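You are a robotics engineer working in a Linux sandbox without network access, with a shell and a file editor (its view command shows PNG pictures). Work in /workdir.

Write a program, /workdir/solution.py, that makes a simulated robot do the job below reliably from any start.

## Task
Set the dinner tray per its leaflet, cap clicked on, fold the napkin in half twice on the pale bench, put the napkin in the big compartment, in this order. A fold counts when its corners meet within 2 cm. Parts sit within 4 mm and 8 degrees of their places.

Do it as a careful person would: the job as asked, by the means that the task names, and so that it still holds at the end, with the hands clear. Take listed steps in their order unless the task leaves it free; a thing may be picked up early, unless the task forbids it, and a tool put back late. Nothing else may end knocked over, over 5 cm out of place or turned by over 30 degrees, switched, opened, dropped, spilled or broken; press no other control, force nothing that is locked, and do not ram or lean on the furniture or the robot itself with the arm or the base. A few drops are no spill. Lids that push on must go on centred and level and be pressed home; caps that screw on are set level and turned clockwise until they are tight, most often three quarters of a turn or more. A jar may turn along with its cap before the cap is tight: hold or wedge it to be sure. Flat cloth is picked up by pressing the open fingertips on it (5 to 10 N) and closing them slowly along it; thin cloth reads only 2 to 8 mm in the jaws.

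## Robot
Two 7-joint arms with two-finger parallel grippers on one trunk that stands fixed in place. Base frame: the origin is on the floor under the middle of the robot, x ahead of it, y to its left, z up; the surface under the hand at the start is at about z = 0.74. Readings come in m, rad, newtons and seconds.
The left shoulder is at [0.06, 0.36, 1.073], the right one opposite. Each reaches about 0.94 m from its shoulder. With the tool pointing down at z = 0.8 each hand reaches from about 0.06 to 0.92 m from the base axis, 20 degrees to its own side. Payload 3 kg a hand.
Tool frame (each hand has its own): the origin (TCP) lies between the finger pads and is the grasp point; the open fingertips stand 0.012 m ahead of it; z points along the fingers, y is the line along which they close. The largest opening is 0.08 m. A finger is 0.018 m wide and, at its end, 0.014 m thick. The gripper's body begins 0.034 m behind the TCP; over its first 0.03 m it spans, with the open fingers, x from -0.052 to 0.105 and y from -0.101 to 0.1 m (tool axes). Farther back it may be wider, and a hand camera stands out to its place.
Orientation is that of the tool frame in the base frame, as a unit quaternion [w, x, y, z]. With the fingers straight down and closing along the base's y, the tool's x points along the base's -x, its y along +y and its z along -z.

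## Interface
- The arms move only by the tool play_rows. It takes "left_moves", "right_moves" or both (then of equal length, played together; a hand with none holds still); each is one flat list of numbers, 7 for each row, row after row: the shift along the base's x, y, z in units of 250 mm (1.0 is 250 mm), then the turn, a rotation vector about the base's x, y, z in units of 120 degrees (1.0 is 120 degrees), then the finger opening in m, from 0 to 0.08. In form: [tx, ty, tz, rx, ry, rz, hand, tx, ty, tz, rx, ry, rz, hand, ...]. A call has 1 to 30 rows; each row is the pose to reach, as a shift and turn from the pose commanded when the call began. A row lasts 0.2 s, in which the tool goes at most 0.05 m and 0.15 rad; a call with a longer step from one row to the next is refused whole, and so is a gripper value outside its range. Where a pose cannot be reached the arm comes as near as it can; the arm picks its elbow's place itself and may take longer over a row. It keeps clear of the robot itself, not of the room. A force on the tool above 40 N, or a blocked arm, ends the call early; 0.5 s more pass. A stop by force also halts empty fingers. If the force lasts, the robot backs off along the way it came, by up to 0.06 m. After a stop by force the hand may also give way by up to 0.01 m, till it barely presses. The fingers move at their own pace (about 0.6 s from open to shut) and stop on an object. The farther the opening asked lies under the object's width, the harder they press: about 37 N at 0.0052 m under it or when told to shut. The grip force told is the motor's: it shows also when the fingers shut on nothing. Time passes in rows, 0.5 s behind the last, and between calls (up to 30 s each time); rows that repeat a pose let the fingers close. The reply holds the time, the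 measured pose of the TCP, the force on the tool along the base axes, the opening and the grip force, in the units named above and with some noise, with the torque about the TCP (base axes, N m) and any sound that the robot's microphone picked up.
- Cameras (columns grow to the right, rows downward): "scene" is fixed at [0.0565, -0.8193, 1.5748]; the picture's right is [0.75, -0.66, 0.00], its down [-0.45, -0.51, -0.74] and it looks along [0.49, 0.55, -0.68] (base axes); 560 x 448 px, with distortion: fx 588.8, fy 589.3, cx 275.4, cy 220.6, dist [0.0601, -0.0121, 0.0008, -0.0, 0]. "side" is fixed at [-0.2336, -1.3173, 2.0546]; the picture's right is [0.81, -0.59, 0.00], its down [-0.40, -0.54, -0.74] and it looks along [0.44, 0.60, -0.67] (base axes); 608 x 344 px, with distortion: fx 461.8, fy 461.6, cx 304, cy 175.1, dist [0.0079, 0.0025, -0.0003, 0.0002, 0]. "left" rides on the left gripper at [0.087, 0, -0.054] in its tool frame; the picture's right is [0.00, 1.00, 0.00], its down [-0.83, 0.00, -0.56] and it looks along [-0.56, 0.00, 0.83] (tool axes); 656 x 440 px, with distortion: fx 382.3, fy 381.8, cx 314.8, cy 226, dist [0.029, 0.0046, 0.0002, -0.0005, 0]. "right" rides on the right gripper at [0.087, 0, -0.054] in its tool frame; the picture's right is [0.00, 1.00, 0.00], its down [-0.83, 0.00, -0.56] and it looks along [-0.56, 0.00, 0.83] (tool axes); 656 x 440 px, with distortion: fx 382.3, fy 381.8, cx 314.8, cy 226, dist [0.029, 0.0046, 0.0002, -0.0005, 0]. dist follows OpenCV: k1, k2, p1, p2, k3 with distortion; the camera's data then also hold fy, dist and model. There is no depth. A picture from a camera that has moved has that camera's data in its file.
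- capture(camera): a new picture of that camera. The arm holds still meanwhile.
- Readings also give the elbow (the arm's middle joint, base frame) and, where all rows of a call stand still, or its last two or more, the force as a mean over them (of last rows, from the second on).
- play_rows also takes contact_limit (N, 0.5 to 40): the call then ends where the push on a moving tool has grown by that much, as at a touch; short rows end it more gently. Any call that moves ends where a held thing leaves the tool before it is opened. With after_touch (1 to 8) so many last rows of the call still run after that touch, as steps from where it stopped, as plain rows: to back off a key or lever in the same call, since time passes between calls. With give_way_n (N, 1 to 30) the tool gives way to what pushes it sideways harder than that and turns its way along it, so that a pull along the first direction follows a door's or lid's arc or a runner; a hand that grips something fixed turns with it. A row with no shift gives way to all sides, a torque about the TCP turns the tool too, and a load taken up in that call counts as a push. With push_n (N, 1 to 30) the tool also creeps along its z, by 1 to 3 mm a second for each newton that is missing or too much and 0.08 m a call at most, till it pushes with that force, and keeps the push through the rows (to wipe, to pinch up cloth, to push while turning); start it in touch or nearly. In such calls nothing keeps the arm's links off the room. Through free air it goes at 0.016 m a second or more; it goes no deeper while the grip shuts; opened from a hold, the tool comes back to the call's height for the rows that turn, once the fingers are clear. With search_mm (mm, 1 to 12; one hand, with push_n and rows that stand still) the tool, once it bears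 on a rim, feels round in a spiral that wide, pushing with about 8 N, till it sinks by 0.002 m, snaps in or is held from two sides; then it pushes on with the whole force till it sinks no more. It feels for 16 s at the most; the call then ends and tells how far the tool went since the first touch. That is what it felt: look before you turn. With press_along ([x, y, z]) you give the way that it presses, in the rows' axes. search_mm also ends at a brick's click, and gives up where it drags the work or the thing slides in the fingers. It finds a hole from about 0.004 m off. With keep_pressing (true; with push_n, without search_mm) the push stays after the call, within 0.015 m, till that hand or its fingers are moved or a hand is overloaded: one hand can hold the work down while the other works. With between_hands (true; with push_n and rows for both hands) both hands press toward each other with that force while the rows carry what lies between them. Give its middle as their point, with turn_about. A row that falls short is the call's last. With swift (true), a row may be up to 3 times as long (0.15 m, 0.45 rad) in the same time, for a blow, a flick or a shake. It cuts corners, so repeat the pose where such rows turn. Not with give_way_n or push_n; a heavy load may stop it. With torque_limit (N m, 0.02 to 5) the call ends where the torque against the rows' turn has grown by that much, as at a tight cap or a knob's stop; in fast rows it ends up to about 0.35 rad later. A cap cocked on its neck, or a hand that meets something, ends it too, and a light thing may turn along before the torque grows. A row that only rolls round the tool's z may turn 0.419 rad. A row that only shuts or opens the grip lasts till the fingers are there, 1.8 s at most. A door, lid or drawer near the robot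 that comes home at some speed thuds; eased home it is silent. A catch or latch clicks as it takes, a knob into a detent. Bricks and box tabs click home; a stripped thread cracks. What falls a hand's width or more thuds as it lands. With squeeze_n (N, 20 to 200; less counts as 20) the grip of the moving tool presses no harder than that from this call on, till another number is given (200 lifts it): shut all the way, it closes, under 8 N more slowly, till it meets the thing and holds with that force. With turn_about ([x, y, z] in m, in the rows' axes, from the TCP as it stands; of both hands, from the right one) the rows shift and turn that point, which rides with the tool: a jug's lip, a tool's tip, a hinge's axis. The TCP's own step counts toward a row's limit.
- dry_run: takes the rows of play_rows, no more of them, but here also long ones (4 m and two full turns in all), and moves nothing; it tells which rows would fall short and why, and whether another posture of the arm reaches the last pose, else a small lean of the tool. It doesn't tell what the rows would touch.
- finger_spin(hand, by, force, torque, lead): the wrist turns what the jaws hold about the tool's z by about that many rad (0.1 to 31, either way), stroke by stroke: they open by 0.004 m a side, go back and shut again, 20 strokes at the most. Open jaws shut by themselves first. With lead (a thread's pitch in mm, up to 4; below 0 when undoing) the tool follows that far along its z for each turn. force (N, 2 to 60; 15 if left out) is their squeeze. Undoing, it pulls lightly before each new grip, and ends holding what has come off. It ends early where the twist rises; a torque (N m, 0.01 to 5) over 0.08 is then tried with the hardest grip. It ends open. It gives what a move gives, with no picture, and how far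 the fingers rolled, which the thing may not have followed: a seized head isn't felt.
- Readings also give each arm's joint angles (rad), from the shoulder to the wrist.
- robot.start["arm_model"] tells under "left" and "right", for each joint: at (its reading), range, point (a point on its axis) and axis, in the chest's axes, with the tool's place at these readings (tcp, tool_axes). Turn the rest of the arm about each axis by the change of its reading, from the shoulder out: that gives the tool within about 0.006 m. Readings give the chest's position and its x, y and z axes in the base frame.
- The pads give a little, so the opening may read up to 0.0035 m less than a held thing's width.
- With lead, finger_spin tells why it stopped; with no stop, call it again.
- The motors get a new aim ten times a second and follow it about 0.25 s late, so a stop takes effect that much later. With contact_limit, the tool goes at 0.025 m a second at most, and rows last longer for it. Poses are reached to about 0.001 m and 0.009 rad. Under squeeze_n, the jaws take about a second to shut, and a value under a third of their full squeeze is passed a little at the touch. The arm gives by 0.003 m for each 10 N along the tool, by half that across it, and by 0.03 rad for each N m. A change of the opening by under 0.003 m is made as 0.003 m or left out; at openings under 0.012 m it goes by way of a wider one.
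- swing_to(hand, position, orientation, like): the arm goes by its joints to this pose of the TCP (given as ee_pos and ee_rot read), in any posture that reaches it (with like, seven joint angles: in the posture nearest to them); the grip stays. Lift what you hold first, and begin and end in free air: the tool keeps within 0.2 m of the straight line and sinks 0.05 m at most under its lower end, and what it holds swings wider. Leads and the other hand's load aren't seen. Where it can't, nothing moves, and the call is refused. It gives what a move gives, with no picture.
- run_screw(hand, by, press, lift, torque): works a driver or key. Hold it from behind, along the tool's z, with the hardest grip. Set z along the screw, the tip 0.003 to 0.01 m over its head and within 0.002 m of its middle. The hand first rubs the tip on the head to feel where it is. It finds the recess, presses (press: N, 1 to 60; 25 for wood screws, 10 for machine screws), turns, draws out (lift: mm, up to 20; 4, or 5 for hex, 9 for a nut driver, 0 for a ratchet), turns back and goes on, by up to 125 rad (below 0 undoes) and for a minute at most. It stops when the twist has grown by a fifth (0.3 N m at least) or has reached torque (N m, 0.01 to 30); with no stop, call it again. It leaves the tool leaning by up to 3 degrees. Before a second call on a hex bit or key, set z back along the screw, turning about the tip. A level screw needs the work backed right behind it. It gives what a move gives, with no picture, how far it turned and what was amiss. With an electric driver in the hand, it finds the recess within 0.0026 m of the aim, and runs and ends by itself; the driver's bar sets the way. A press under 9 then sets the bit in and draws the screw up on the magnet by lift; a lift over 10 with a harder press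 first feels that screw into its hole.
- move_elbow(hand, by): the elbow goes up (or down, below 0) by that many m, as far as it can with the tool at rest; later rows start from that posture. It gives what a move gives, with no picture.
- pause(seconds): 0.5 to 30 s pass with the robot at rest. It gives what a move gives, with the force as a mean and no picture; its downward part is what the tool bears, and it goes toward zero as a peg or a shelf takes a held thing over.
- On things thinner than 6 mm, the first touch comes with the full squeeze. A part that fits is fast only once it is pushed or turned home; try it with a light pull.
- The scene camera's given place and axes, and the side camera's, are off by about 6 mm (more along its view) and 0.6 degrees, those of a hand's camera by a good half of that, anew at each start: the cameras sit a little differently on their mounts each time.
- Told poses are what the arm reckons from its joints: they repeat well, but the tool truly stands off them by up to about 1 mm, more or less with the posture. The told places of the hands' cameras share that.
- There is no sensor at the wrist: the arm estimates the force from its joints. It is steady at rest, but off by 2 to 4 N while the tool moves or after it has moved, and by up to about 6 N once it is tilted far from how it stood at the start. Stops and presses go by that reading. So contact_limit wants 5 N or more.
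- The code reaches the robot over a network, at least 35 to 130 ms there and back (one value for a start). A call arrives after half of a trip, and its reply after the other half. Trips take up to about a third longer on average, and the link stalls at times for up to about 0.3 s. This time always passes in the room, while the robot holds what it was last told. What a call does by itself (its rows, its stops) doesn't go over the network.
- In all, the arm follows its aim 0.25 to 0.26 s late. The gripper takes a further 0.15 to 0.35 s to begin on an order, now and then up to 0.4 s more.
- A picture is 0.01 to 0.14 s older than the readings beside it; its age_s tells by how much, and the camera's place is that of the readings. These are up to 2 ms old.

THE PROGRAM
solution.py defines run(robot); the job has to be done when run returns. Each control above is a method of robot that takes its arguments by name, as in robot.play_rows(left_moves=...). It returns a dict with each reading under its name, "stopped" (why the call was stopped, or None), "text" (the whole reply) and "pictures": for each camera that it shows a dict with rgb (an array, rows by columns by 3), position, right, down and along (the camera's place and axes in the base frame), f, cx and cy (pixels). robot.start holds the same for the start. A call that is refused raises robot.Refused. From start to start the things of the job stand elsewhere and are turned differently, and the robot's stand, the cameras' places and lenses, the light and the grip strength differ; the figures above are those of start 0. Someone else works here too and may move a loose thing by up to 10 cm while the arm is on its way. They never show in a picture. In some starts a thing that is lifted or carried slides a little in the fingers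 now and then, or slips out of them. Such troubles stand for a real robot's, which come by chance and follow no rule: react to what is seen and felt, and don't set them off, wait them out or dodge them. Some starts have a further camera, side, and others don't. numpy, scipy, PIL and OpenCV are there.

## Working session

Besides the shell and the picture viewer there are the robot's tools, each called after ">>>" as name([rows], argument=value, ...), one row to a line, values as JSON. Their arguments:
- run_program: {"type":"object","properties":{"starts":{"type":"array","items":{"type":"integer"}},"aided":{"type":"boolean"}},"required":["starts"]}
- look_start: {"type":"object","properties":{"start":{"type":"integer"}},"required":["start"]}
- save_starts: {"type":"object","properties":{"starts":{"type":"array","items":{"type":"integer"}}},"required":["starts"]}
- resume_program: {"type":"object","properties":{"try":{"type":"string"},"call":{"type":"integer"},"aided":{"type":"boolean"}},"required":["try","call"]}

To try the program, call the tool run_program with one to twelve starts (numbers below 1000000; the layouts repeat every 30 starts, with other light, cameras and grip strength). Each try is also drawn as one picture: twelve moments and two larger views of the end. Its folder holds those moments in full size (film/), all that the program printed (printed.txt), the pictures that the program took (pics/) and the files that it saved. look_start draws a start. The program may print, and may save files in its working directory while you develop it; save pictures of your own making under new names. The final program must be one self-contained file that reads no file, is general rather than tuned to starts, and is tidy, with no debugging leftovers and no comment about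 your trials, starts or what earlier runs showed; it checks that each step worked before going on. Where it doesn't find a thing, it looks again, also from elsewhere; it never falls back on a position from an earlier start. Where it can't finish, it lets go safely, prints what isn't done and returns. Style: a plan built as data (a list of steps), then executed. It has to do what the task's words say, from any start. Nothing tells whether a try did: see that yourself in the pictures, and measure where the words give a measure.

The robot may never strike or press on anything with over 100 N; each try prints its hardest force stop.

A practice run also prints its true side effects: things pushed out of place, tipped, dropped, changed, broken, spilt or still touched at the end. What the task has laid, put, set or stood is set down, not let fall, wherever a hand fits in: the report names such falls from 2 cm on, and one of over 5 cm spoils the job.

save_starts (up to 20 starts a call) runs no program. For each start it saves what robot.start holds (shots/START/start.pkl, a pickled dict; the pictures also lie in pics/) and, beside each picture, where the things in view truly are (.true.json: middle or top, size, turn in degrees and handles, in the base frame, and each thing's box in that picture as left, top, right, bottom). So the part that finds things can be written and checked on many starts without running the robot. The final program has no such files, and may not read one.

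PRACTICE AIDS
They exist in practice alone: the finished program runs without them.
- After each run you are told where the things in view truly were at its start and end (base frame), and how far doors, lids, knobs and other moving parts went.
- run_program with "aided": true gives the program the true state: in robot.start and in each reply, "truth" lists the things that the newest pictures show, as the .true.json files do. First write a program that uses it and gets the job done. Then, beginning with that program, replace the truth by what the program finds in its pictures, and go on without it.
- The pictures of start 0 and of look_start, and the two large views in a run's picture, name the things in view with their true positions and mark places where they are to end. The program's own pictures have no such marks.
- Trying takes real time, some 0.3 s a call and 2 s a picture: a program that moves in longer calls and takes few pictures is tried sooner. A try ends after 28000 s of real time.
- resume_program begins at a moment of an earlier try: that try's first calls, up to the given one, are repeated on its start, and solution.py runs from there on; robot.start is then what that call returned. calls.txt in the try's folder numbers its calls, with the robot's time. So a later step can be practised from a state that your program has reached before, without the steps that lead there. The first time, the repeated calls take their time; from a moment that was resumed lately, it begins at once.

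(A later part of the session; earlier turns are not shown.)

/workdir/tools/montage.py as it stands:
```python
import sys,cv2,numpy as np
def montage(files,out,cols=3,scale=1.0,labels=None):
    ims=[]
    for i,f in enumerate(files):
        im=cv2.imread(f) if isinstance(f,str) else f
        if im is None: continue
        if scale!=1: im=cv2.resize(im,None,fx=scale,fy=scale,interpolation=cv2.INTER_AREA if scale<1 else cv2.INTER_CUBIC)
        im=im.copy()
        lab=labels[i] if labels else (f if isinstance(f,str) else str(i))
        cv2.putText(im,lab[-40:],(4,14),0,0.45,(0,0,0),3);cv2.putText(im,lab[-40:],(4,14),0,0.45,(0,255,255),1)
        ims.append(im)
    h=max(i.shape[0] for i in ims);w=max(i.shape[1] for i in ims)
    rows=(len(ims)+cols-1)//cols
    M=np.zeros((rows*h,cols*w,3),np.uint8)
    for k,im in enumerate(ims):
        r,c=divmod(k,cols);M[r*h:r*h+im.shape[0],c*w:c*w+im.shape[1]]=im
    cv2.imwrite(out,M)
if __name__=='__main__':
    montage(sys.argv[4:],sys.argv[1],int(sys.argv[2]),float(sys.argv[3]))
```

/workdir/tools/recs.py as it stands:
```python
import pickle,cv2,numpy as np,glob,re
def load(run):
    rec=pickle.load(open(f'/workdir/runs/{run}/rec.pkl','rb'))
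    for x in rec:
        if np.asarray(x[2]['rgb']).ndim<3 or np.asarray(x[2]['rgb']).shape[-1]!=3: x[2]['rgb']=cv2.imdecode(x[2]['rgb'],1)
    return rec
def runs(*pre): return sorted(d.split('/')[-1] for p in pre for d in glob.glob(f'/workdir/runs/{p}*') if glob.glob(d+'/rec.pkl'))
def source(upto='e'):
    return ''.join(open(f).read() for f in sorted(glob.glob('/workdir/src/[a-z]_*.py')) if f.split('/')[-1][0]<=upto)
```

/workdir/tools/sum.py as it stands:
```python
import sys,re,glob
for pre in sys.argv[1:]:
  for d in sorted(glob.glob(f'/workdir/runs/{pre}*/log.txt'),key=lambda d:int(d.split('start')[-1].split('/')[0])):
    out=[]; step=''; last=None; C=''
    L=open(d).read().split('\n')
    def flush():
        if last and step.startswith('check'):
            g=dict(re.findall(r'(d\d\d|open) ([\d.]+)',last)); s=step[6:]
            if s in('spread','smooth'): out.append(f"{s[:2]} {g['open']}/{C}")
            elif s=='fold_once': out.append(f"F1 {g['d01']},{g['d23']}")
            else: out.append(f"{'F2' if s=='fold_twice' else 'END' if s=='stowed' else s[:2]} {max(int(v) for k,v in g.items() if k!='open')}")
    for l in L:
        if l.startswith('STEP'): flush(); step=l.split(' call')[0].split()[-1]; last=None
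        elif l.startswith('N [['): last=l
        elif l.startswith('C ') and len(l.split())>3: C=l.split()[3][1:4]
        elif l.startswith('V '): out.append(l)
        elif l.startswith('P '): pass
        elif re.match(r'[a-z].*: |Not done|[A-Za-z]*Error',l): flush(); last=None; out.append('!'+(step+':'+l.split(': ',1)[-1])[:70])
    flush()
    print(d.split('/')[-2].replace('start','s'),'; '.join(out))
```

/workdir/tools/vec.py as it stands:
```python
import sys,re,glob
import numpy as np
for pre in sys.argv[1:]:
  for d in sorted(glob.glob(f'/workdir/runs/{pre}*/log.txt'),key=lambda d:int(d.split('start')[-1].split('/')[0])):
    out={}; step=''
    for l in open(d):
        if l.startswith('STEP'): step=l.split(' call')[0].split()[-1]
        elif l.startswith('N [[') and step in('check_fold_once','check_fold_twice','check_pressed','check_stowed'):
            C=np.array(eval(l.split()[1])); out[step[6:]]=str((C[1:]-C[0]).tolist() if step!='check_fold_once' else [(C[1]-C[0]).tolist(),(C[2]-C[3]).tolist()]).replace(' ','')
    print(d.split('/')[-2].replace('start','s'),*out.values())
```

```bash
cd /workdir; cat src/a_base.py src/b_arms.py src/f_job.py
```

```text
"""Sets the dinner tray, folds the napkin twice and lays it in the big compartment."""
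import contextlib
import copy
import functools
import math
from collections import Counter, namedtuple

import cv2
import numpy as np
from scipy import ndimage
from scipy.optimize import least_squares
from scipy.spatial.transform import Rotation

HANDS = ("left", "right")
UP = np.array([0.0, 0.0, 1.0])
BENCH = 0.74                # height of the bench top
TIP = 0.012                 # the fingertips stand this far ahead of the TCP
WIDE = 0.08                 # the largest opening
ROW_TIME = 0.2
CAMERA = np.array([0.087, 0.0, -0.054])     # a hand's camera and its line of sight, in tool axes
SIGHT = np.array([-0.5626, 0.0, 0.8267])
FINGERS_DOWN = Rotation.from_quat([0.0, 1.0, 0.0, 0.0])


class Failed(Exception):
    """Something that could not be done."""


# ---------------------------------------------------------------- geometry (m and degrees)

def norm(v):
    return np.linalg.norm(v, axis=-1)


def unit(v):
    v = np.asarray(v, float)
    return v / np.maximum(norm(v), 1e-12)[..., None]


def heading(angle):
    return np.stack([np.cos(np.radians(angle)), np.sin(np.radians(angle))], -1)


def bearing(v):
    return math.degrees(math.atan2(v[1], v[0]))


def left_of(v):
    v = np.asarray(v, float)
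    return np.stack([-v[..., 1], v[..., 0]], -1)


def wrap(angle, period=360.0):
    return (angle + period / 2) % period - period / 2


def at(xy, z):
    xy = np.asarray(xy, float)[..., :2]
    return np.concatenate([xy, np.broadcast_to(z, xy.shape[:-1])[..., None]], -1)


def placed(local, pose):
    """Plane points given in the frame of a pose (x, y, yaw), in the base frame."""
    local, ahead = np.asarray(local, float), heading(pose[2])
    return np.asarray(pose[:2]) + local[..., :1] * ahead + local[..., 1:2] * left_of(ahead)


def seen_from(points, pose):
    """The inverse of placed."""
    offset, ahead = np.asarray(points, float)[..., :2] - pose[:2], heading(pose[2])
    return np.stack([offset @ ahead, offset @ left_of(ahead)], -1)


def down(yaw=0.0, pitch=0.0):
    """Fingers down. At yaw 0 the camera is on the robot's side; pitch leans the fingertips toward it."""
    return Rotation.from_euler("yz", [pitch, yaw], degrees=True) * FINGERS_DOWN


def tips_at(point, rotation, opening=None):
    """The waypoint that brings the fingertips to a point."""
    return np.asarray(point, float) - rotation.apply([0, 0, TIP]), rotation, opening


def looking_at(xy, height, yaw=0.0, pitch=34.0, opening=WIDE):
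    """The waypoint from which a hand's camera, this high over the bench, has a spot in its middle."""
    rotation = down(yaw, pitch)
    sight = rotation.apply(SIGHT)
    return at(xy, BENCH) + sight * height / sight[2] - rotation.apply(CAMERA), rotation, opening


# ---------------------------------------------------------------- arms

SHOULDER = {"left": np.array([0.06, 0.36]), "right": np.array([0.06, -0.36])}
WRIST_MIDDLE = {"left": -45.0, "right": 45.0}   # the middle of the yaw's range, from the arm's bearing
WRIST_SWING = 150.0
SAFE_HEIGHT = 0.89                              # the TCP passes over all that lies on the bench


def free_yaw(hand, xy, yaw):
    """The yaw as the wrist counts it at this spot, and how far it lies from the end of its range."""
    middle = bearing(xy[:2] - SHOULDER[hand]) + WRIST_MIDDLE[hand]
    return middle + wrap(yaw - middle), WRIST_SWING - abs(wrap(yaw - middle))


class Arms:
    """Moves the hands through waypoints (position, rotation, opening); None keeps the last value."""

    def __init__(self, robot):
        self.robot = robot
        self.state = robot.start
        self.snaps = 0          # how often the microphone has heard something click home
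        self.grip = {hand: min(WIDE, robot.start[hand + "_opening"]) for hand in HANDS}

    def pos(self, hand):
        return np.array(self.state[hand + "_ee_pos"], float)

    def rot(self, hand):
        w, x, y, z = self.state[hand + "_ee_rot"]
        return Rotation.from_quat([x, y, z, w])

    def tips(self, hand):
        return self.pos(hand) + self.rot(hand).apply([0, 0, TIP])

    def yaw(self, hand):
        return free_yaw(hand, self.pos(hand), bearing(self.rot(hand).apply([0, 1, 0])) - 90)[0]

    def opening(self, hand):
        return self.state[hand + "_opening"]

    def holds(self, hand):
        return self.opening(hand) > self.grip[hand] + 0.001 and self.state[hand + "_grasp_force"] > 1

    def call(self, name, **arguments):
        reply = getattr(self.robot, name)(**arguments)
        if "left_ee_pos" in reply:
            self.state = reply
        self.snaps += "snap" in reply["text"].partition("heard")[2]
        return reply

    def _rows(self, paths, speed, turn_speed):
        """Cuts the legs between waypoints into rows, the same number for both hands."""
        last = {hand: (self.pos(hand), self.rot(hand), self.grip[hand]) for hand in paths}
        rows = {hand: [] for hand in paths}
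        for leg in zip(*paths.values()):
            goals, count = {}, 1
            for hand, waypoint in zip(paths, leg):
                given = tuple(waypoint) + (None,) * (3 - len(waypoint))
                p, r, g = (old if new is None else new for old, new in zip(last[hand], given))
                goals[hand] = (np.asarray(p, float), r, g)
                count = max(count, math.ceil(norm(p - last[hand][0]) / (speed * ROW_TIME)),
                            math.ceil((r * last[hand][1].inv()).magnitude() / (turn_speed * ROW_TIME)))
            for hand, (p, r, g) in goals.items():
                p0, r0, _ = last[hand]
                turn = (r * r0.inv()).as_rotvec()
                rows[hand] += [(p0 + (p - p0) * k / count, Rotation.from_rotvec(turn * k / count) * r0, g)
                               for k in range(1, count + 1)]
            last = goals
        return rows

    def _moves(self, rows):
        moves = {}
        for hand, own in rows.items():
            p0, r0 = self.pos(hand), self.rot(hand)
            moves[hand + "_moves"] = [float(v) for p, r, g in own for v in (
                *((p - p0) / 0.25), *((r * r0.inv()).as_rotvec() / math.radians(120)), np.clip(g, 0, WIDE))]
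        return moves

    def follow(self, paths, speed=0.2, turn_speed=0.7, **options):
        """Plays {hand: waypoints}; gives why it was stopped, or None."""
        rows = self._rows(paths, speed, turn_speed)
        total = len(next(iter(rows.values())))
        size = math.ceil(total / math.ceil(total / 30))
        for first in range(0, total, size):
            part = {hand: own[first:first + size] for hand, own in rows.items()}
            reply = self.call("play_rows", **self._moves(part), **options)
            self.grip.update({hand: own[-1][2] for hand, own in part.items()})
            if reply["stopped"]:
                return reply["stopped"]
            for hand, own in part.items():
                p, r, _ = own[-1]
                if "push_n" not in options and (norm(self.pos(hand) - p) > 0.015
                                                or (self.rot(hand) * r.inv()).magnitude() > 0.08):
                    return f"the {hand} arm fell short"
        return None

    def move(self, hand, *waypoints, **options):
        return self.follow({hand: list(waypoints)}, **options)

    def go(self, *poses, **options):
        """Plays a list of {hand: waypoint}, which has to run through."""
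        stopped = self.follow({hand: [pose[hand] for pose in poses] for hand in poses[0]}, **options)
        if stopped:
            raise Failed(stopped)

    def rise(self, hand, by, opening=None):
        return self.move(hand, (self.pos(hand) + by * UP, None, opening), speed=0.12)

    def straighten(self, hand, slack=0.7):
        """Brings the elbow back over the line from shoulder to hand, if it has wandered off."""
        joints = self.state[hand + "_joint angles"]
        toward = math.radians(bearing(self.pos(hand)[:2] - SHOULDER[hand]))
        if max(abs(joints[2]), abs(joints[4])) > slack:
            self.go({hand: (at(self.pos(hand), max(self.pos(hand)[2], SAFE_HEIGHT + 0.06)),)})
            roll = toward - math.radians(self.yaw(hand))
            side = 1 if hand == "right" else -1
            with contextlib.suppress(self.robot.Refused):
                self.call("swing_to", hand=hand, position=self.state[hand + "_ee_pos"],
                          orientation=self.state[hand + "_ee_rot"],
                          like=[side * toward, joints[1], 0.0, joints[3], 0.0, joints[5], side * roll])

    def travel(self, **goals):
        """Takes empty hands up, over and down to their waypoints, turning each wrist the way it can."""
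        legs = [{}, {}, {}, {}]
        for hand, (position, rotation, opening) in goals.items():
            self.straighten(hand)
            here = self.pos(hand)
            first, last = (at(p, max(p[2], SAFE_HEIGHT)) for p in (here, position))
            turn = free_yaw(hand, position, bearing(rotation.apply([0, 1, 0])) - 90)[0] - self.yaw(hand)
            halfway = Rotation.from_euler("z", -turn / 2, degrees=True) * rotation
            for leg, waypoint in zip(legs, [(first,), ((first + last) / 2, halfway, opening), (last, rotation),
                                            (position,)]):
                leg[hand] = waypoint
        self.go(*legs, speed=0.24)


# ---------------------------------------------------------------- what is known of the scene

class Job:
    def __init__(self, robot):
        self.arms = Arms(robot)
        self.mount = {hand: np.zeros(6) for hand in HANDS}
        self.cast = {}
        self.done = set()       # the results that have been checked and still hold
        self.edge = None        # x of the bench's front edge
        self.leaflet = self.tray = self.prep = None         # poses (x, y, yaw)
        self.loose = {part: [] for part in PARTS}           # poses (middle, tilt, yaw) of parts yet to be set
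        self.offsets = {}       # for each filled seat, how far its part stands off it
        self.in_vain = []       # poses at which a closer look showed nothing
        self.lost_at = None     # where the right hand was when a step last failed
        self.napkin = None      # where the napkin was last seen or laid
        self.cloth = None       # how it lay at the last check

    def look(self, hand, waypoint=None):
        if waypoint is not None:
            self.arms.travel(**{hand: waypoint})
        picture = self.arms.call("capture", camera=hand)["pictures"][hand]
        if hand not in self.cast:
            self.cast[hand] = View(picture).colour_cast()
        return View(picture, self.mount[hand], self.cast[hand], self.arms.opening(hand))

    def seat_pose(self, seat):
        """The pose of the part that sits, or is to sit, in a seat."""
        xy = placed(np.add(seat.spot, self.offsets.get(seat, self.offsets.get(seat.under, 0))), self.tray)
        if seat.part is STICK:
            return np.r_[xy, seat.foot + STICK.radius, 90, self.tray[2] + 90]
        return np.r_[xy, seat.foot + seat.part.height / 2, 0, 0]

    def floor(self, xy, margin=0.0):
        """The height of the bench and the trays at these points, with all that is raised widened by a margin."""
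        z = np.full(xy.shape[:-1], BENCH)
        for pose, relief in ((self.prep, PREP_RELIEF), (self.tray, TRAY_RELIEF)):
            local = seen_from(xy, pose)
            for middle, size, height, raised in relief:
                z[np.all(np.abs(local - middle) < np.divide(size, 2) + raised * margin, -1)] = height
        return z

    def heights(self, xy, margin, without=None):
        """The same with the leaflet and the parts, but for the one at the pose given."""
        behind, aside = np.moveaxis(seen_from(xy, self.leaflet), -1, 0)
        facing = np.abs(aside + LEAFLET_WIDTH / 2) < LEAFLET_WIDTH / 2 + margin
        z = np.maximum(self.floor(xy, margin), BENCH + facing * np.minimum((behind + margin) * LEAFLET_RISE, LEAFLET_HEIGHT))
        things = [(part, pose) for part, poses in self.loose.items() for pose in poses if pose is not without]
        for part, pose in things + [(seat.part, self.seat_pose(seat)) for seat in self.offsets]:
            upright, lying = np.abs(heading(pose[3]))
            along, across = np.abs(np.moveaxis(seen_from(xy, pose[[0, 1, 4]]), -1, 0))
            near = np.hypot(np.maximum(along - lying * part.height / 2, 0), across) < part.radius + margin
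            z = np.maximum(z, near * (pose[2] + upright * part.height / 2 + lying * part.radius))
        return z

    def lowest(self, xy, yaw, underside, margin, without=None):
        """The lowest TCP height at which an upright hand, with these points as its underside, touches nothing."""
        return np.max(self.heights(placed(underside, (xy[0], xy[1], yaw)), margin, without) - underside[:, 2])


def hand_underside(opening):
    """Points of the fingers, knuckles, body and camera of an upright hand at yaw 0, from its TCP."""
    boxes = ((-0.010, 0.010, opening / 2 + 0.015, -TIP), (-0.014, 0.014, opening / 2 + 0.024, 0.012),
             (-0.032, 0.032, 0.101, 0.034), (-0.107, 0.0, 0.024, 0.034))
    faces = [np.meshgrid(np.linspace(near, far, math.ceil((far - near) / 0.007) + 1),
                         np.linspace(-half, half, math.ceil(half / 0.0035) + 1), z) for near, far, half, z in boxes]
    return np.concatenate([np.stack(face, -1).reshape(-1, 3) for face in faces])


def let_go(job):
    """Sets down whatever the hands hold, and takes them up."""
    arms = job.arms
    job.lost_at = arms.pos("right")[:2]
    for hand in HANDS:
        if arms.holds(hand):
            arms.move(hand, (at(arms.pos(hand), BENCH + TIP + 0.004),), speed=0.025, contact_limit=6)
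            arms.move(hand, (None, None, min(WIDE, arms.opening(hand) + 0.012)))
    for hand in HANDS:
        if arms.pos(hand)[2] < SAFE_HEIGHT - 0.01:
            outward = unit(arms.pos(hand)[:2] - SHOULDER[hand])
            arms.rise(hand, 0.04)
            arms.move(hand, (at(arms.pos(hand)[:2] + 0.01 * outward, SAFE_HEIGHT),))


# ---------------------------------------------------------------- the first look round

AHEAD_OF_RIGHT = ((0.56, -0.50), (0.60, -0.25), (0.60, -0.68), (0.52, 0.0))
PARKED = {"left": (np.array([0.45, 0.45, 1.08]), down(0), WIDE), "right": (np.array([0.50, -0.54, 1.07]), down(0), WIDE)}


def look_down_on(job, xy, height=0.30, pitch=15.0, turn=0.0):
    """A picture of a spot by the right hand's camera, from as near as that hand gets."""
    away = np.asarray(xy[:2]) - SHOULDER["right"]
    spot = SHOULDER["right"] + unit(away) * np.clip(norm(away), 0.38, 0.66)
    return job.look("right", looking_at(spot, height, np.clip(bearing(away) - 15, 0, 30) + turn, pitch))


def search_tray(job, spots, colour, size, height, pitch):
    """Looks at spot after spot till a tray shows whole; gives its rough pose and the picture."""
    for spot in spots:
        for _ in range(2):
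            view = look_down_on(job, spot, height, pitch)
            pose, whole = find_box(view, colour(view), size, TRAY_TOP, spot)
            if whole:
                return pose, view
            if pose is None:
                break
            spot = pose[:2] + np.clip(2 * (pose[:2] - spot), -0.04, 0.04)
    raise Failed("a tray is nowhere to be seen")


def find_dinner_tray(job):
    rough, view = search_tray(job, AHEAD_OF_RIGHT, tray_colour, TRAY_SIZE, 0.45, 34)
    job.tray = fit_tray([view], rough, job.mount["right"], 0)[0]
    return view


def survey(job):
    """Finds the trays, the bench's edge and the leaflet, and how the right camera sits on its mount."""
    job.arms.travel(left=PARKED["left"])
    views = [find_dinner_tray(job)]
    for yaw, z in ((-60, 0.94), (30, 0.94), (120, 0.94), (120, 0.86), (30, 0.86), (-60, 0.86)):
        job.arms.go({"right": (at(placed((-0.03, 0), job.tray), z), down(yaw))})
        views.append(job.look("right"))
    tray, mount, traced = fit_tray(views, job.tray, np.zeros(6), 1)
    if traced < 0.55:
        raise Failed("the dinner tray did not keep still")
    job.tray, job.mount["right"] = tray, mount
    job.leaflet = job.edge = None
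    for y in (-0.2, -0.3, -0.1):
        if job.leaflet is None:
            job.leaflet = find_leaflet(job.look("right", looking_at((0.72, y), 0.40, 0, 8)))
        if job.edge is None:
            job.edge = find_bench_edge(job.look("right", looking_at((0.44, y), 0.30, 0, 34)), y)
    if job.leaflet is None or job.edge is None:
        raise Failed("the leaflet or the bench's edge is not to be seen")
    rough, view = search_tray(job, ((0.47, 0.08), (0.50, -0.12), (0.58, 0.1)), prep_colour, PREP_SIZE, 0.36, 15)
    job.prep = fit_prep_tray(view, rough)
    note_parts(job, view)
    job.done.add(SURVEYED)
```

```bash
cd /workdir; python3 tools/sum.py 107; python3 tools/vec.py 107; ls runs/ | tail -20; cat tools/show.py
```

```text
107_s32 V 0.049 0.048; sp 0.94/.89; sm 1.0/.94; F1 13,10; F2 30; pr 17; END 14
107_s41 V 0.054 0.055; sp 0.9/.85; sm 0.93/.88; sm 0.95/.90; !fold_once:the fingers did not get hold of the napkin; F1 283,284; !check_fold_once:fold the napkin in half; fold it in half again; press 
107_s42 V 0.054 0.048; sp 0.89/.83; sm 0.99/.90; F1 14,8; F2 63; pr 36; pr 37; !check_pressed:press the fold flat; put the napkin in the big compartme
107_s43 V 0.049 0.055; sp 0.87/.81; sm 0.97/.92; F1 10,5; F2 71; pr 107; END 95
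107_s44 V 0.049 0.048; sp 0.78/.74; !spread:the napkin is nowhere to be seen; sp 0.78/.74; !check_spread:spread the napkin on the bench; smooth the napkin; fold t
107_s45 V 0.054 0.055; sp 0.95/.90; sm 1.0/.95; F1 10,6; !fold_twice:a layer of the napkin stayed on the bench; F2 296; !fold_twice:the napkin is not in the picture; F2 94; pr 74; END 67
107_s50 V 0.054 0.048; sp 0.91/.86; sm 0.97/.92; F1 13,9; F2 47; pr 27; END 30
107_s51 V 0.049 0.055; sp 0.95/.89; !check_spread:the napkin is nowhere to be seen; sp 0.95/.89; !check_spread:the napkin is nowhere to be seen; !spread:the napkin is nowhere to be seen; sp 0.95/.90; !check_spread:the napkin is nowhere to be seen; sp 0.95/.90; !check_spread:the napkin is nowhere to be seen; !check_spread:spread the napkin on the bench; smooth the napkin; fold t
107_s52 V 0.049 0.048; sp 0.95/.89; sm 1.0/.94; F1 11,8; F2 24; pr 22; END 17
107_s53 V 0.054 0.055; sp 0.94/.87; sm 0.98/.93; F1 10,10; F2 83; pr 85; END 87
107_s54 V 0.054 0.048; sp 0.91/.86; sm 0.98/.92; F1 9,9; F2 49; pr 28; END 18
107_s55 V 0.049 0.055; sp 0.93/.88; sm 0.99/.94; F1 12,8; F2 28; pr 21; END 18
107_s32 [[1,-12,5],[3,-9,-1]] [[4,-12,0],[19,-12,20],[13,-4,14]] [[4,-12,0],[12,-9,9],[11,-3,8]] [[7,-3,0],[12,-1,8],[10,0,8]]
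107_s41 [[7,-283,0],[48,-280,0]]
107_s42 [[-4,-13,-1],[2,-8,-1]] [[5,-10,0],[60,-16,11],[32,3,1]] [[5,-11,0],[-26,-7,1],[-26,9,2]]
107_s43 [[4,-9,0],[2,-5,-1]] [[5,-9,0],[56,10,3],[71,-1,4]] [[7,-8,0],[106,15,4],[30,-9,3]] [[3,-8,0],[95,-3,4],[28,-15,3]]
107_s44
107_s45 [[4,-9,0],[3,-5,-1]] [[5,-9,0],[75,-56,3],[42,-42,5]] [[7,-7,0],[57,-47,3],[-13,-44,1]] [[5,2,-1],[47,-41,2],[-20,-38,-1]]
107_s50 [[7,-11,-2],[5,-7,-1]] [[6,-10,0],[46,-10,4],[31,-3,9]] [[6,-11,-1],[-18,-4,8],[-17,1,7]] [[8,-10,-1],[-20,-2,7],[-17,3,7]]
107_s51
107_s52 [[7,-9,0],[4,-7,-1]] [[5,-10,-1],[6,4,15],[-2,11,7]] [[7,-9,-1],[0,6,6],[-2,11,4]] [[7,-6,-1],[3,2,7],[-4,5,7]]
107_s53 [[3,-9,-1],[4,-9,-1]] [[3,-8,0],[80,-23,4],[80,-14,8]] [[5,-8,0],[84,-15,4],[80,-4,6]] [[5,-1,0],[86,-11,4],[77,4,7]]
107_s54 [[4,-8,0],[6,-7,-1]] [[3,-8,0],[48,1,8],[43,9,9]] [[3,-9,0],[-10,2,3],[-10,16,0]] [[2,-2,-1],[-1,4,4],[-10,12,0]]
107_s55 [[6,-10,1],[4,-7,-1]] [[5,-9,0],[17,1,21],[13,8,21]] [[6,-10,0],[5,6,7],[4,11,4]] [[7,-5,-2],[-1,7,4],[-1,10,3]]
106_start44
106_start45
106_start46
106_start47
106_start48
106_start49
106_start50
106_start54
107_start32
107_start41
107_start42
107_start43
107_start44
107_start45
107_start50
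107_start51
107_start52
107_start53
107_start54
107_start55
import sys,pickle; sys.path.insert(0,'/workdir/tools')
from recs import *
from montage import montage
exec(source('z'))
# show.py cols scale run:tag ...
ims=[];labs=[]
for a in sys.argv[3:]:
    r,rx=a.split(':')
    for i,x in enumerate(load(r)):
        if re.fullmatch(rx,x[0]) or re.fullmatch(rx,str(i)):
            im=np.asarray(x[2]['rgb'])[...,::-1].astype(float); im=np.clip(im*235/np.percentile(im,99),0,255).astype(np.uint8).copy()
            v=View(x[2],x[4].get('mount',np.zeros(6)))
            for t in x[3] or []:
                if t['name']=='napkin':
                    for k,p in enumerate(v.project(np.array(t['own_corners']))):
                        p=tuple(int(c) for c in p); cv2.circle(im,p,3,(255,0,255),-1); cv2.putText(im,str(k),(p[0]+4,p[1]-4+12*(k%2)),0,.55,(200,0,0),2)
            ims.append(im); labs.append(r.replace('start','s')+f' {i} '+x[0])
montage(ims,'/workdir/view/out.png',int(sys.argv[1]),float(sys.argv[2]),labs)
```

```bash
cd /workdir; cat tools/at.py tools/crop.py tools/zoom.py; python3 tools/at.py check_fold_twice 107_start32 107_start42 107_start43 107_start50 107_start52 107_start53 107_start54 107_start55
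```

```text
import sys,re
# at.py run step  -> "run:index" of the last look during the last STEP with that function name
out=[]
for r in sys.argv[2:]:
    step='';idx=None
    for l in open(f'/workdir/runs/{r}/log.txt'):
        if l.startswith('STEP'): step=l.split(' call')[0].split()[-1]
        elif l.startswith('LOOK') and step==sys.argv[1]: idx=l.split()[1]
    if idx: out.append(f'{r}:{idx}')
print(*out)
import sys; sys.path.insert(0,'/workdir/tools')
from recs import *
from montage import montage
exec(source('z'))
# crop.py cols scale x0 x1 y0 y1 run:regex
cols,sc=int(sys.argv[1]),float(sys.argv[2]); x0,x1,y0,y1=map(int,sys.argv[3:7]); ims=[];labs=[]
for a in sys.argv[7:]:
    r,rx=a.split(':')
    for i,x in enumerate(load(r)):
        if re.fullmatch(rx,x[0]) or re.fullmatch(rx,str(i)):
            im=np.asarray(x[2]['rgb'])[...,::-1].astype(float); im=np.clip(255*(im/np.percentile(im,99))**.75,0,255).astype(np.uint8)
            im=cv2.resize(im[y0:y1,x0:x1],None,fx=sc,fy=sc,interpolation=cv2.INTER_CUBIC)
            v=View(x[2],x[4].get('mount',np.zeros(6)))
            for t in x[3] or []:
                if t['name']=='napkin':
                    for k,p in enumerate(v.project(np.array(t['own_corners']))):
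                        cv2.circle(im,(int((p[0]-x0)*sc),int((p[1]-y0)*sc)),2,[(255,0,0),(0,0,255),(0,140,0),(255,0,255)][k],-1)
            ims.append(im); labs.append(r.replace('start','s')+f' {i} '+x[0])
montage(ims,'/workdir/view/out.png',cols,1.0,labs)
import sys; sys.path.insert(0,'/workdir/tools')
from recs import *
from montage import montage
exec(source('z'))
# zoom.py cols half(mm) scale corner(s) run:regex ...   (top view round true corners)
cols,half,sc=int(sys.argv[1]),float(sys.argv[2])/1000,float(sys.argv[3]); ims=[];labs=[]
for a in sys.argv[5:]:
    r,rx=a.split(':')
    for i,x in enumerate(load(r)):
        if not(re.fullmatch(rx,x[0]) or re.fullmatch(rx,str(i))): continue
        t=[t for t in x[3] or [] if t['name']=='napkin']
        if not t: continue
        C=np.array(t[0]['own_corners']); v=View(x[2],x[4].get('mount',np.zeros(6)))
        im0=np.asarray(x[2]['rgb'])[...,::-1].astype(float); im0=np.clip(im0*235/np.percentile(im0,99),0,255).astype(np.uint8)
        for k in sys.argv[4]:
            m=C.mean(0)[:2] if k=='m' else C[int(k),:2]+0.4*half*unit(np.array(t[0]['centre'][:2])-C[int(k),:2])
            s=np.arange(half,-half,-0.001/sc); X,Y=np.meshgrid(m[0]+s,m[1]+s,indexing='ij')
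            uv=v.project(np.stack([X,Y,0*X+.743],-1)).astype(np.float32); im=cv2.remap(im0,uv[...,0],uv[...,1],cv2.INTER_CUBIC)
            for j,c in enumerate(C):
                p=v.on_plane(v.project(c),.743)[0]; q=(int((m[1]+half-p[1])*1000*sc),int((m[0]+half-p[0])*1000*sc))
                cv2.circle(im,q,2,[(255,0,0),(0,0,255),(0,140,0),(255,0,255)][j],-1)
            ims.append(im); labs.append(r.replace('start','s')+f' {i} c{k}')
montage(ims,'/workdir/view/out.png',cols,1.0,labs)
107_start32:20 107_start42:19 107_start43:19 107_start50:20 107_start52:20 107_start53:20 107_start54:20 107_start55:20
```

```bash
cd /workdir; python3 tools/crop.py 4 1.1 150 480 60 380 107_start32:20 107_start42:19 107_start43:19 107_start50:20 107_start52:20 107_start53:20 107_start54:20 107_start55:20
```

```text
(no output)
```

View /workdir/view/out.png

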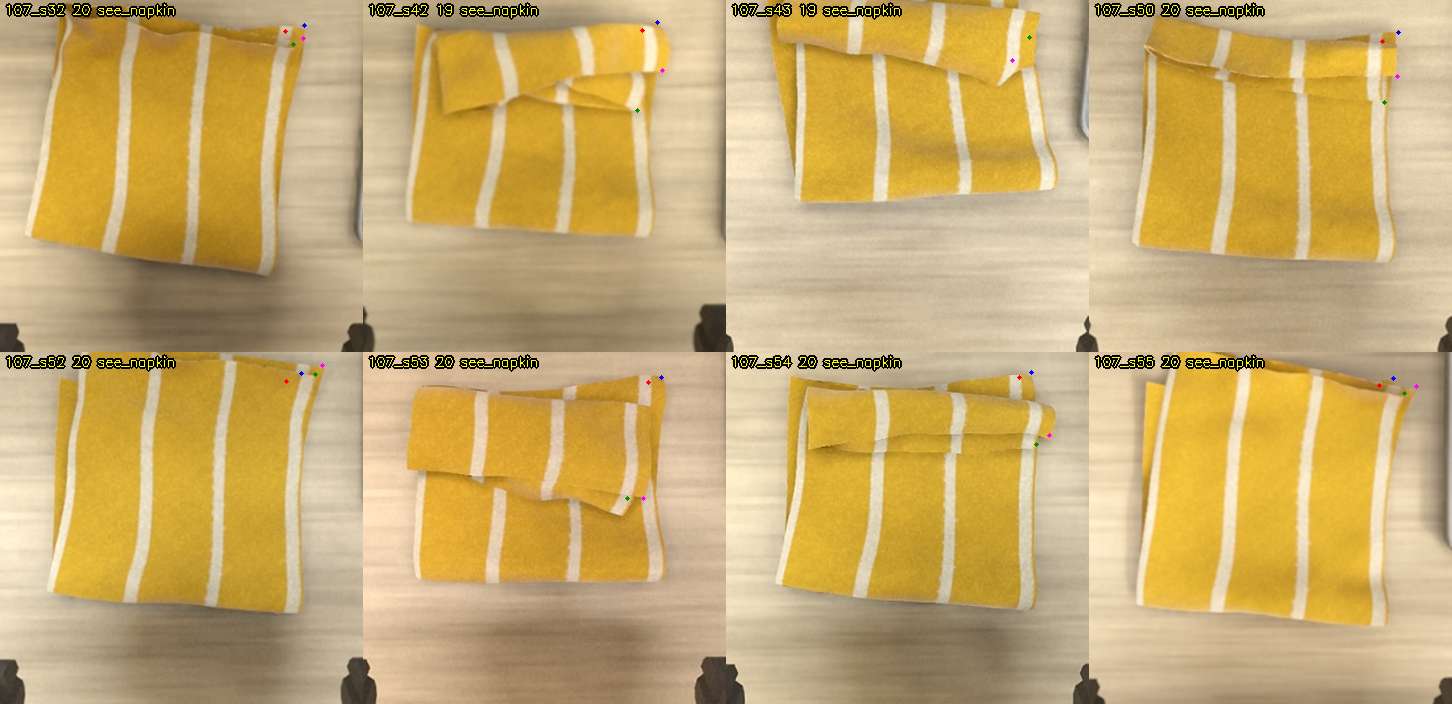

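```bash
cd /workdir; cat tools/P.sh; bash tools/P.sh 107; sed -n '/STEP fold it in half again fold_twice/,/STEP press/p' runs/107_start43/log.txt | cut -c1-260 | head -50
```

```text
for d in /workdir/runs/$1_*; do echo -n "s${d##*start} "; grep -E "^P " $d/log.txt | tail -n +4 | sed "s/[]['(),]//g; s/left/L/; s/right/R/; s/^P//; s/0\.0/./g" | tr '\n' '|'; echo; done
s32  L .058 4.6 R .096 22.8| R .034 25.6|
s41 
s42  L .029 36.8 R .026 36.5|
s43  L .034 4.6 R .075 32.3| R .031 34.7|
s44 
s45  L .109 33.7 R .025 37.2| L .028 37.6 R .025 37.4| R .037 38.2|
s50  L .027 36.3 R .031 35.8| R .061 6.7|
s51 
s52  L .04 26.8 R .09 26.5| R .052 5.0|
s53  L .029 13.6 R .033 20.3| R .04 7.7|
s54  L .104 38.0 R .031 10.1| R .046 4.6|
s55  L .047 9.6 R .109 39.4| R .059 6.4|
STEP fold it in half again fold_twice call 73
  #74 play_rows {} rt=3.6 t=188.1 | l[17] [0.595, -0.0186, 0.9328] F[-0.3, -1.0, -2.0] o=0.0608 g=0.1 | r[17] [0.5965, -0.3212, 0.9311] F[0.2, -1.0, -0.9] o=0.0611 g=0.1
  #75 play_rows {} rt=1.5 t=189.5 | l[4] [0.6249, -0.0975, 0.8481] F[0.2, 0.4, -0.6] o=0.0608 g=0.1 | r[4] [0.626, -0.239, 0.8472] F[0.0, -1.4, 1.1] o=0.0611 g=0.0
  #76 capture {'camera': 'left'} rt=1.2
LOOK 16 left_sees left
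C g False 0.284 [[503, -77], [407, -249], [645, -258], [635, -80]] [198, 238, 179, 132]
N [[318,-84,741],[322,-93,741],[637,-88,741],[635,-83,742]] open 0.51 d01 10 d23 5 d03 317 d12 315 d02 319 d13 313
C left sees [ 0.6353 -0.0796]
  #77 play_rows {'squeeze_n': 200} rt=2.2 t=191.9 | l[7] [0.618, -0.1049, 0.7757] F[0.3, 0.1, -0.3] o=0.0608 g=0.1 | r[7] [0.6322, -0.2344, 0.776] F[0.6, 0.3, 1.3] o=0.0611 g=0.2
  #78 play_rows {} rt=3.0 t=192.9 | l[2] [0.6182, -0.1056, 0.758] F[0.5, 0.4, -0.8] o=0.0608 g=0.1 | r[2] [0.6335, -0.2352, 0.7578] F[0.3, -0.2, 0.3] o=0.0611 g=0.0
  #79 play_rows {'push_n': 14, 'press_along': [0, 0, -1]} rt=20.9 t=198.0 | l[22] [0.5933, -0.107, 0.754] F[4.1, -1.2, 13.3] o=0.0036 g=5.1 | r[22] [0.6092, -0.2356, 0.7549] F[9.3, -0.6, 13.1] o=0.0086 g=35.2
  #80 play_rows {} rt=3.4 t=199.0 | l[2] [0.5904, -0.1057, 0.7539] F[1.5, -1.6, 1.8] o=0.0034 g=4.6 | r[2] [0.6029, -0.2347, 0.7554] F[1.6, -1.0, 2.0] o=0.0075 g=32.3
P [('left', 0.0034, 4.6), ('right', 0.0075, 32.3)]
  #81 play_rows {} rt=7.1 t=200.8 | l[6] [0.5556, -0.1018, 0.8099] F[0.4, -1.9, -2.0] o=0.0034 g=4.5 | r[6] [0.5566, -0.2341, 0.8112] F[-0.8, 0.1, 0.1] o=0.0075 g=32.2
  #82 capture {'camera': 'left'} rt=1.7
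LOOK 17 left_sees left
C g False 0.144 [[457, -77], [377, -218], [557, -228], [546, -81]] [162, 180, 147, 89]
N [[326,-83,741],[329,-94,741],[556,-91,795],[556,-83,801]] open 0.39 d01 11 d23 10 d03 238 d12 233 d02 236 d13 235
C left sees [ 0.5699 -0.1451]
  #83 play_rows {} rt=18.4 t=205.9 | l[20] [0.5398, -0.1029, 0.8461] F[1.8, -0.3, -0.9] o=0.0034 g=5.3 | r[20] [0.5399, -0.2348, 0.846] F[-0.1, -0.8, 1.5] o=0.0075 g=32.7
  #84 capture {'camera': 'left'} rt=2.3
LOOK 18 left_sees left
C g False 0.062 [[476, -48], [464, -220], [513, -223], [513, -54]] [172, 49, 169, 37]
N [[480,-51,741],[482,-62,741],[540,-92,831],[540,-84,838]] open 0.25 d01 11 d23 11 d03 119 d12 111 d02 116 d13 115
C left sees [ 0.476  -0.0486]
  #85 play_rows {} rt=10.6 t=208.6 | l[8] [0.5348, -0.0695, 0.7867] F[1.1, 0.1, 0.3] o=0.0034 g=4.5 | r[8] [0.5352, -0.2012, 0.7872] F[1.4, 0.6, 1.2] o=0.0075 g=32.7
  #86 play_rows {} rt=7.5 t=210.6 | l[4] [0.5352, -0.0696, 0.787] F[0.6, 0.1, -0.2] o=0.0497 g=0.1 | r[4] [0.5353, -0.2014, 0.7868] F[0.9, 0.1, 1.6] o=0.0502 g=0.0
  #87 play_rows {} rt=9.4 t=214.5 | l[16] [0.5072, -0.0683, 0.7806] F[0.4, 0.4, -1.9] o=0.0 g=27.6 | r[16] [0.5065, -0.2016, 0.7812] F[-0.3, -0.9, -0.6] o=0.0 g=27.4
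  #88 play_rows {} rt=1.8 t=215.9 | l[4] [0.5075, -0.07, 0.8419] F[-0.1, 0.1, -2.3] o=0.0497 g=0.2 | r[4] [0.5071, -0.2015, 0.8414] F[-1.9, 0.5, -0.1] o=0.0499 g=0.1
STEP fold it in half again check_fold_twice call 88
  #89 play_rows {} rt=2.9 t=219.7 | l[15] [0.4493, 0.4502, 1.0802] F[-0.5, -0.7, 0.5] o=0.0796 g=0.1
  #90 play_rows {} rt=3.8 t=223.9 | r[18] [0.621, -0.1334, 0.9267] F[0.9, -1.3, 1.0] o=0.0798 g=0.1
  #91 capture {'camera': 'right'} rt=1.2
LOOK 19 see_napkin right
C overlook True 0.223 [[436, -66], [464, -225], [597, -201], [587, -35]] [161, 135, 166, 154]
N [[435,-66,741],[440,-75,741],[491,-56,744],[506,-67,745]] open 0.25 d01 10 d23 19 d03 71 d12 55 d02 57 d13 67
STEP press the fold flat press_hem call 91
```

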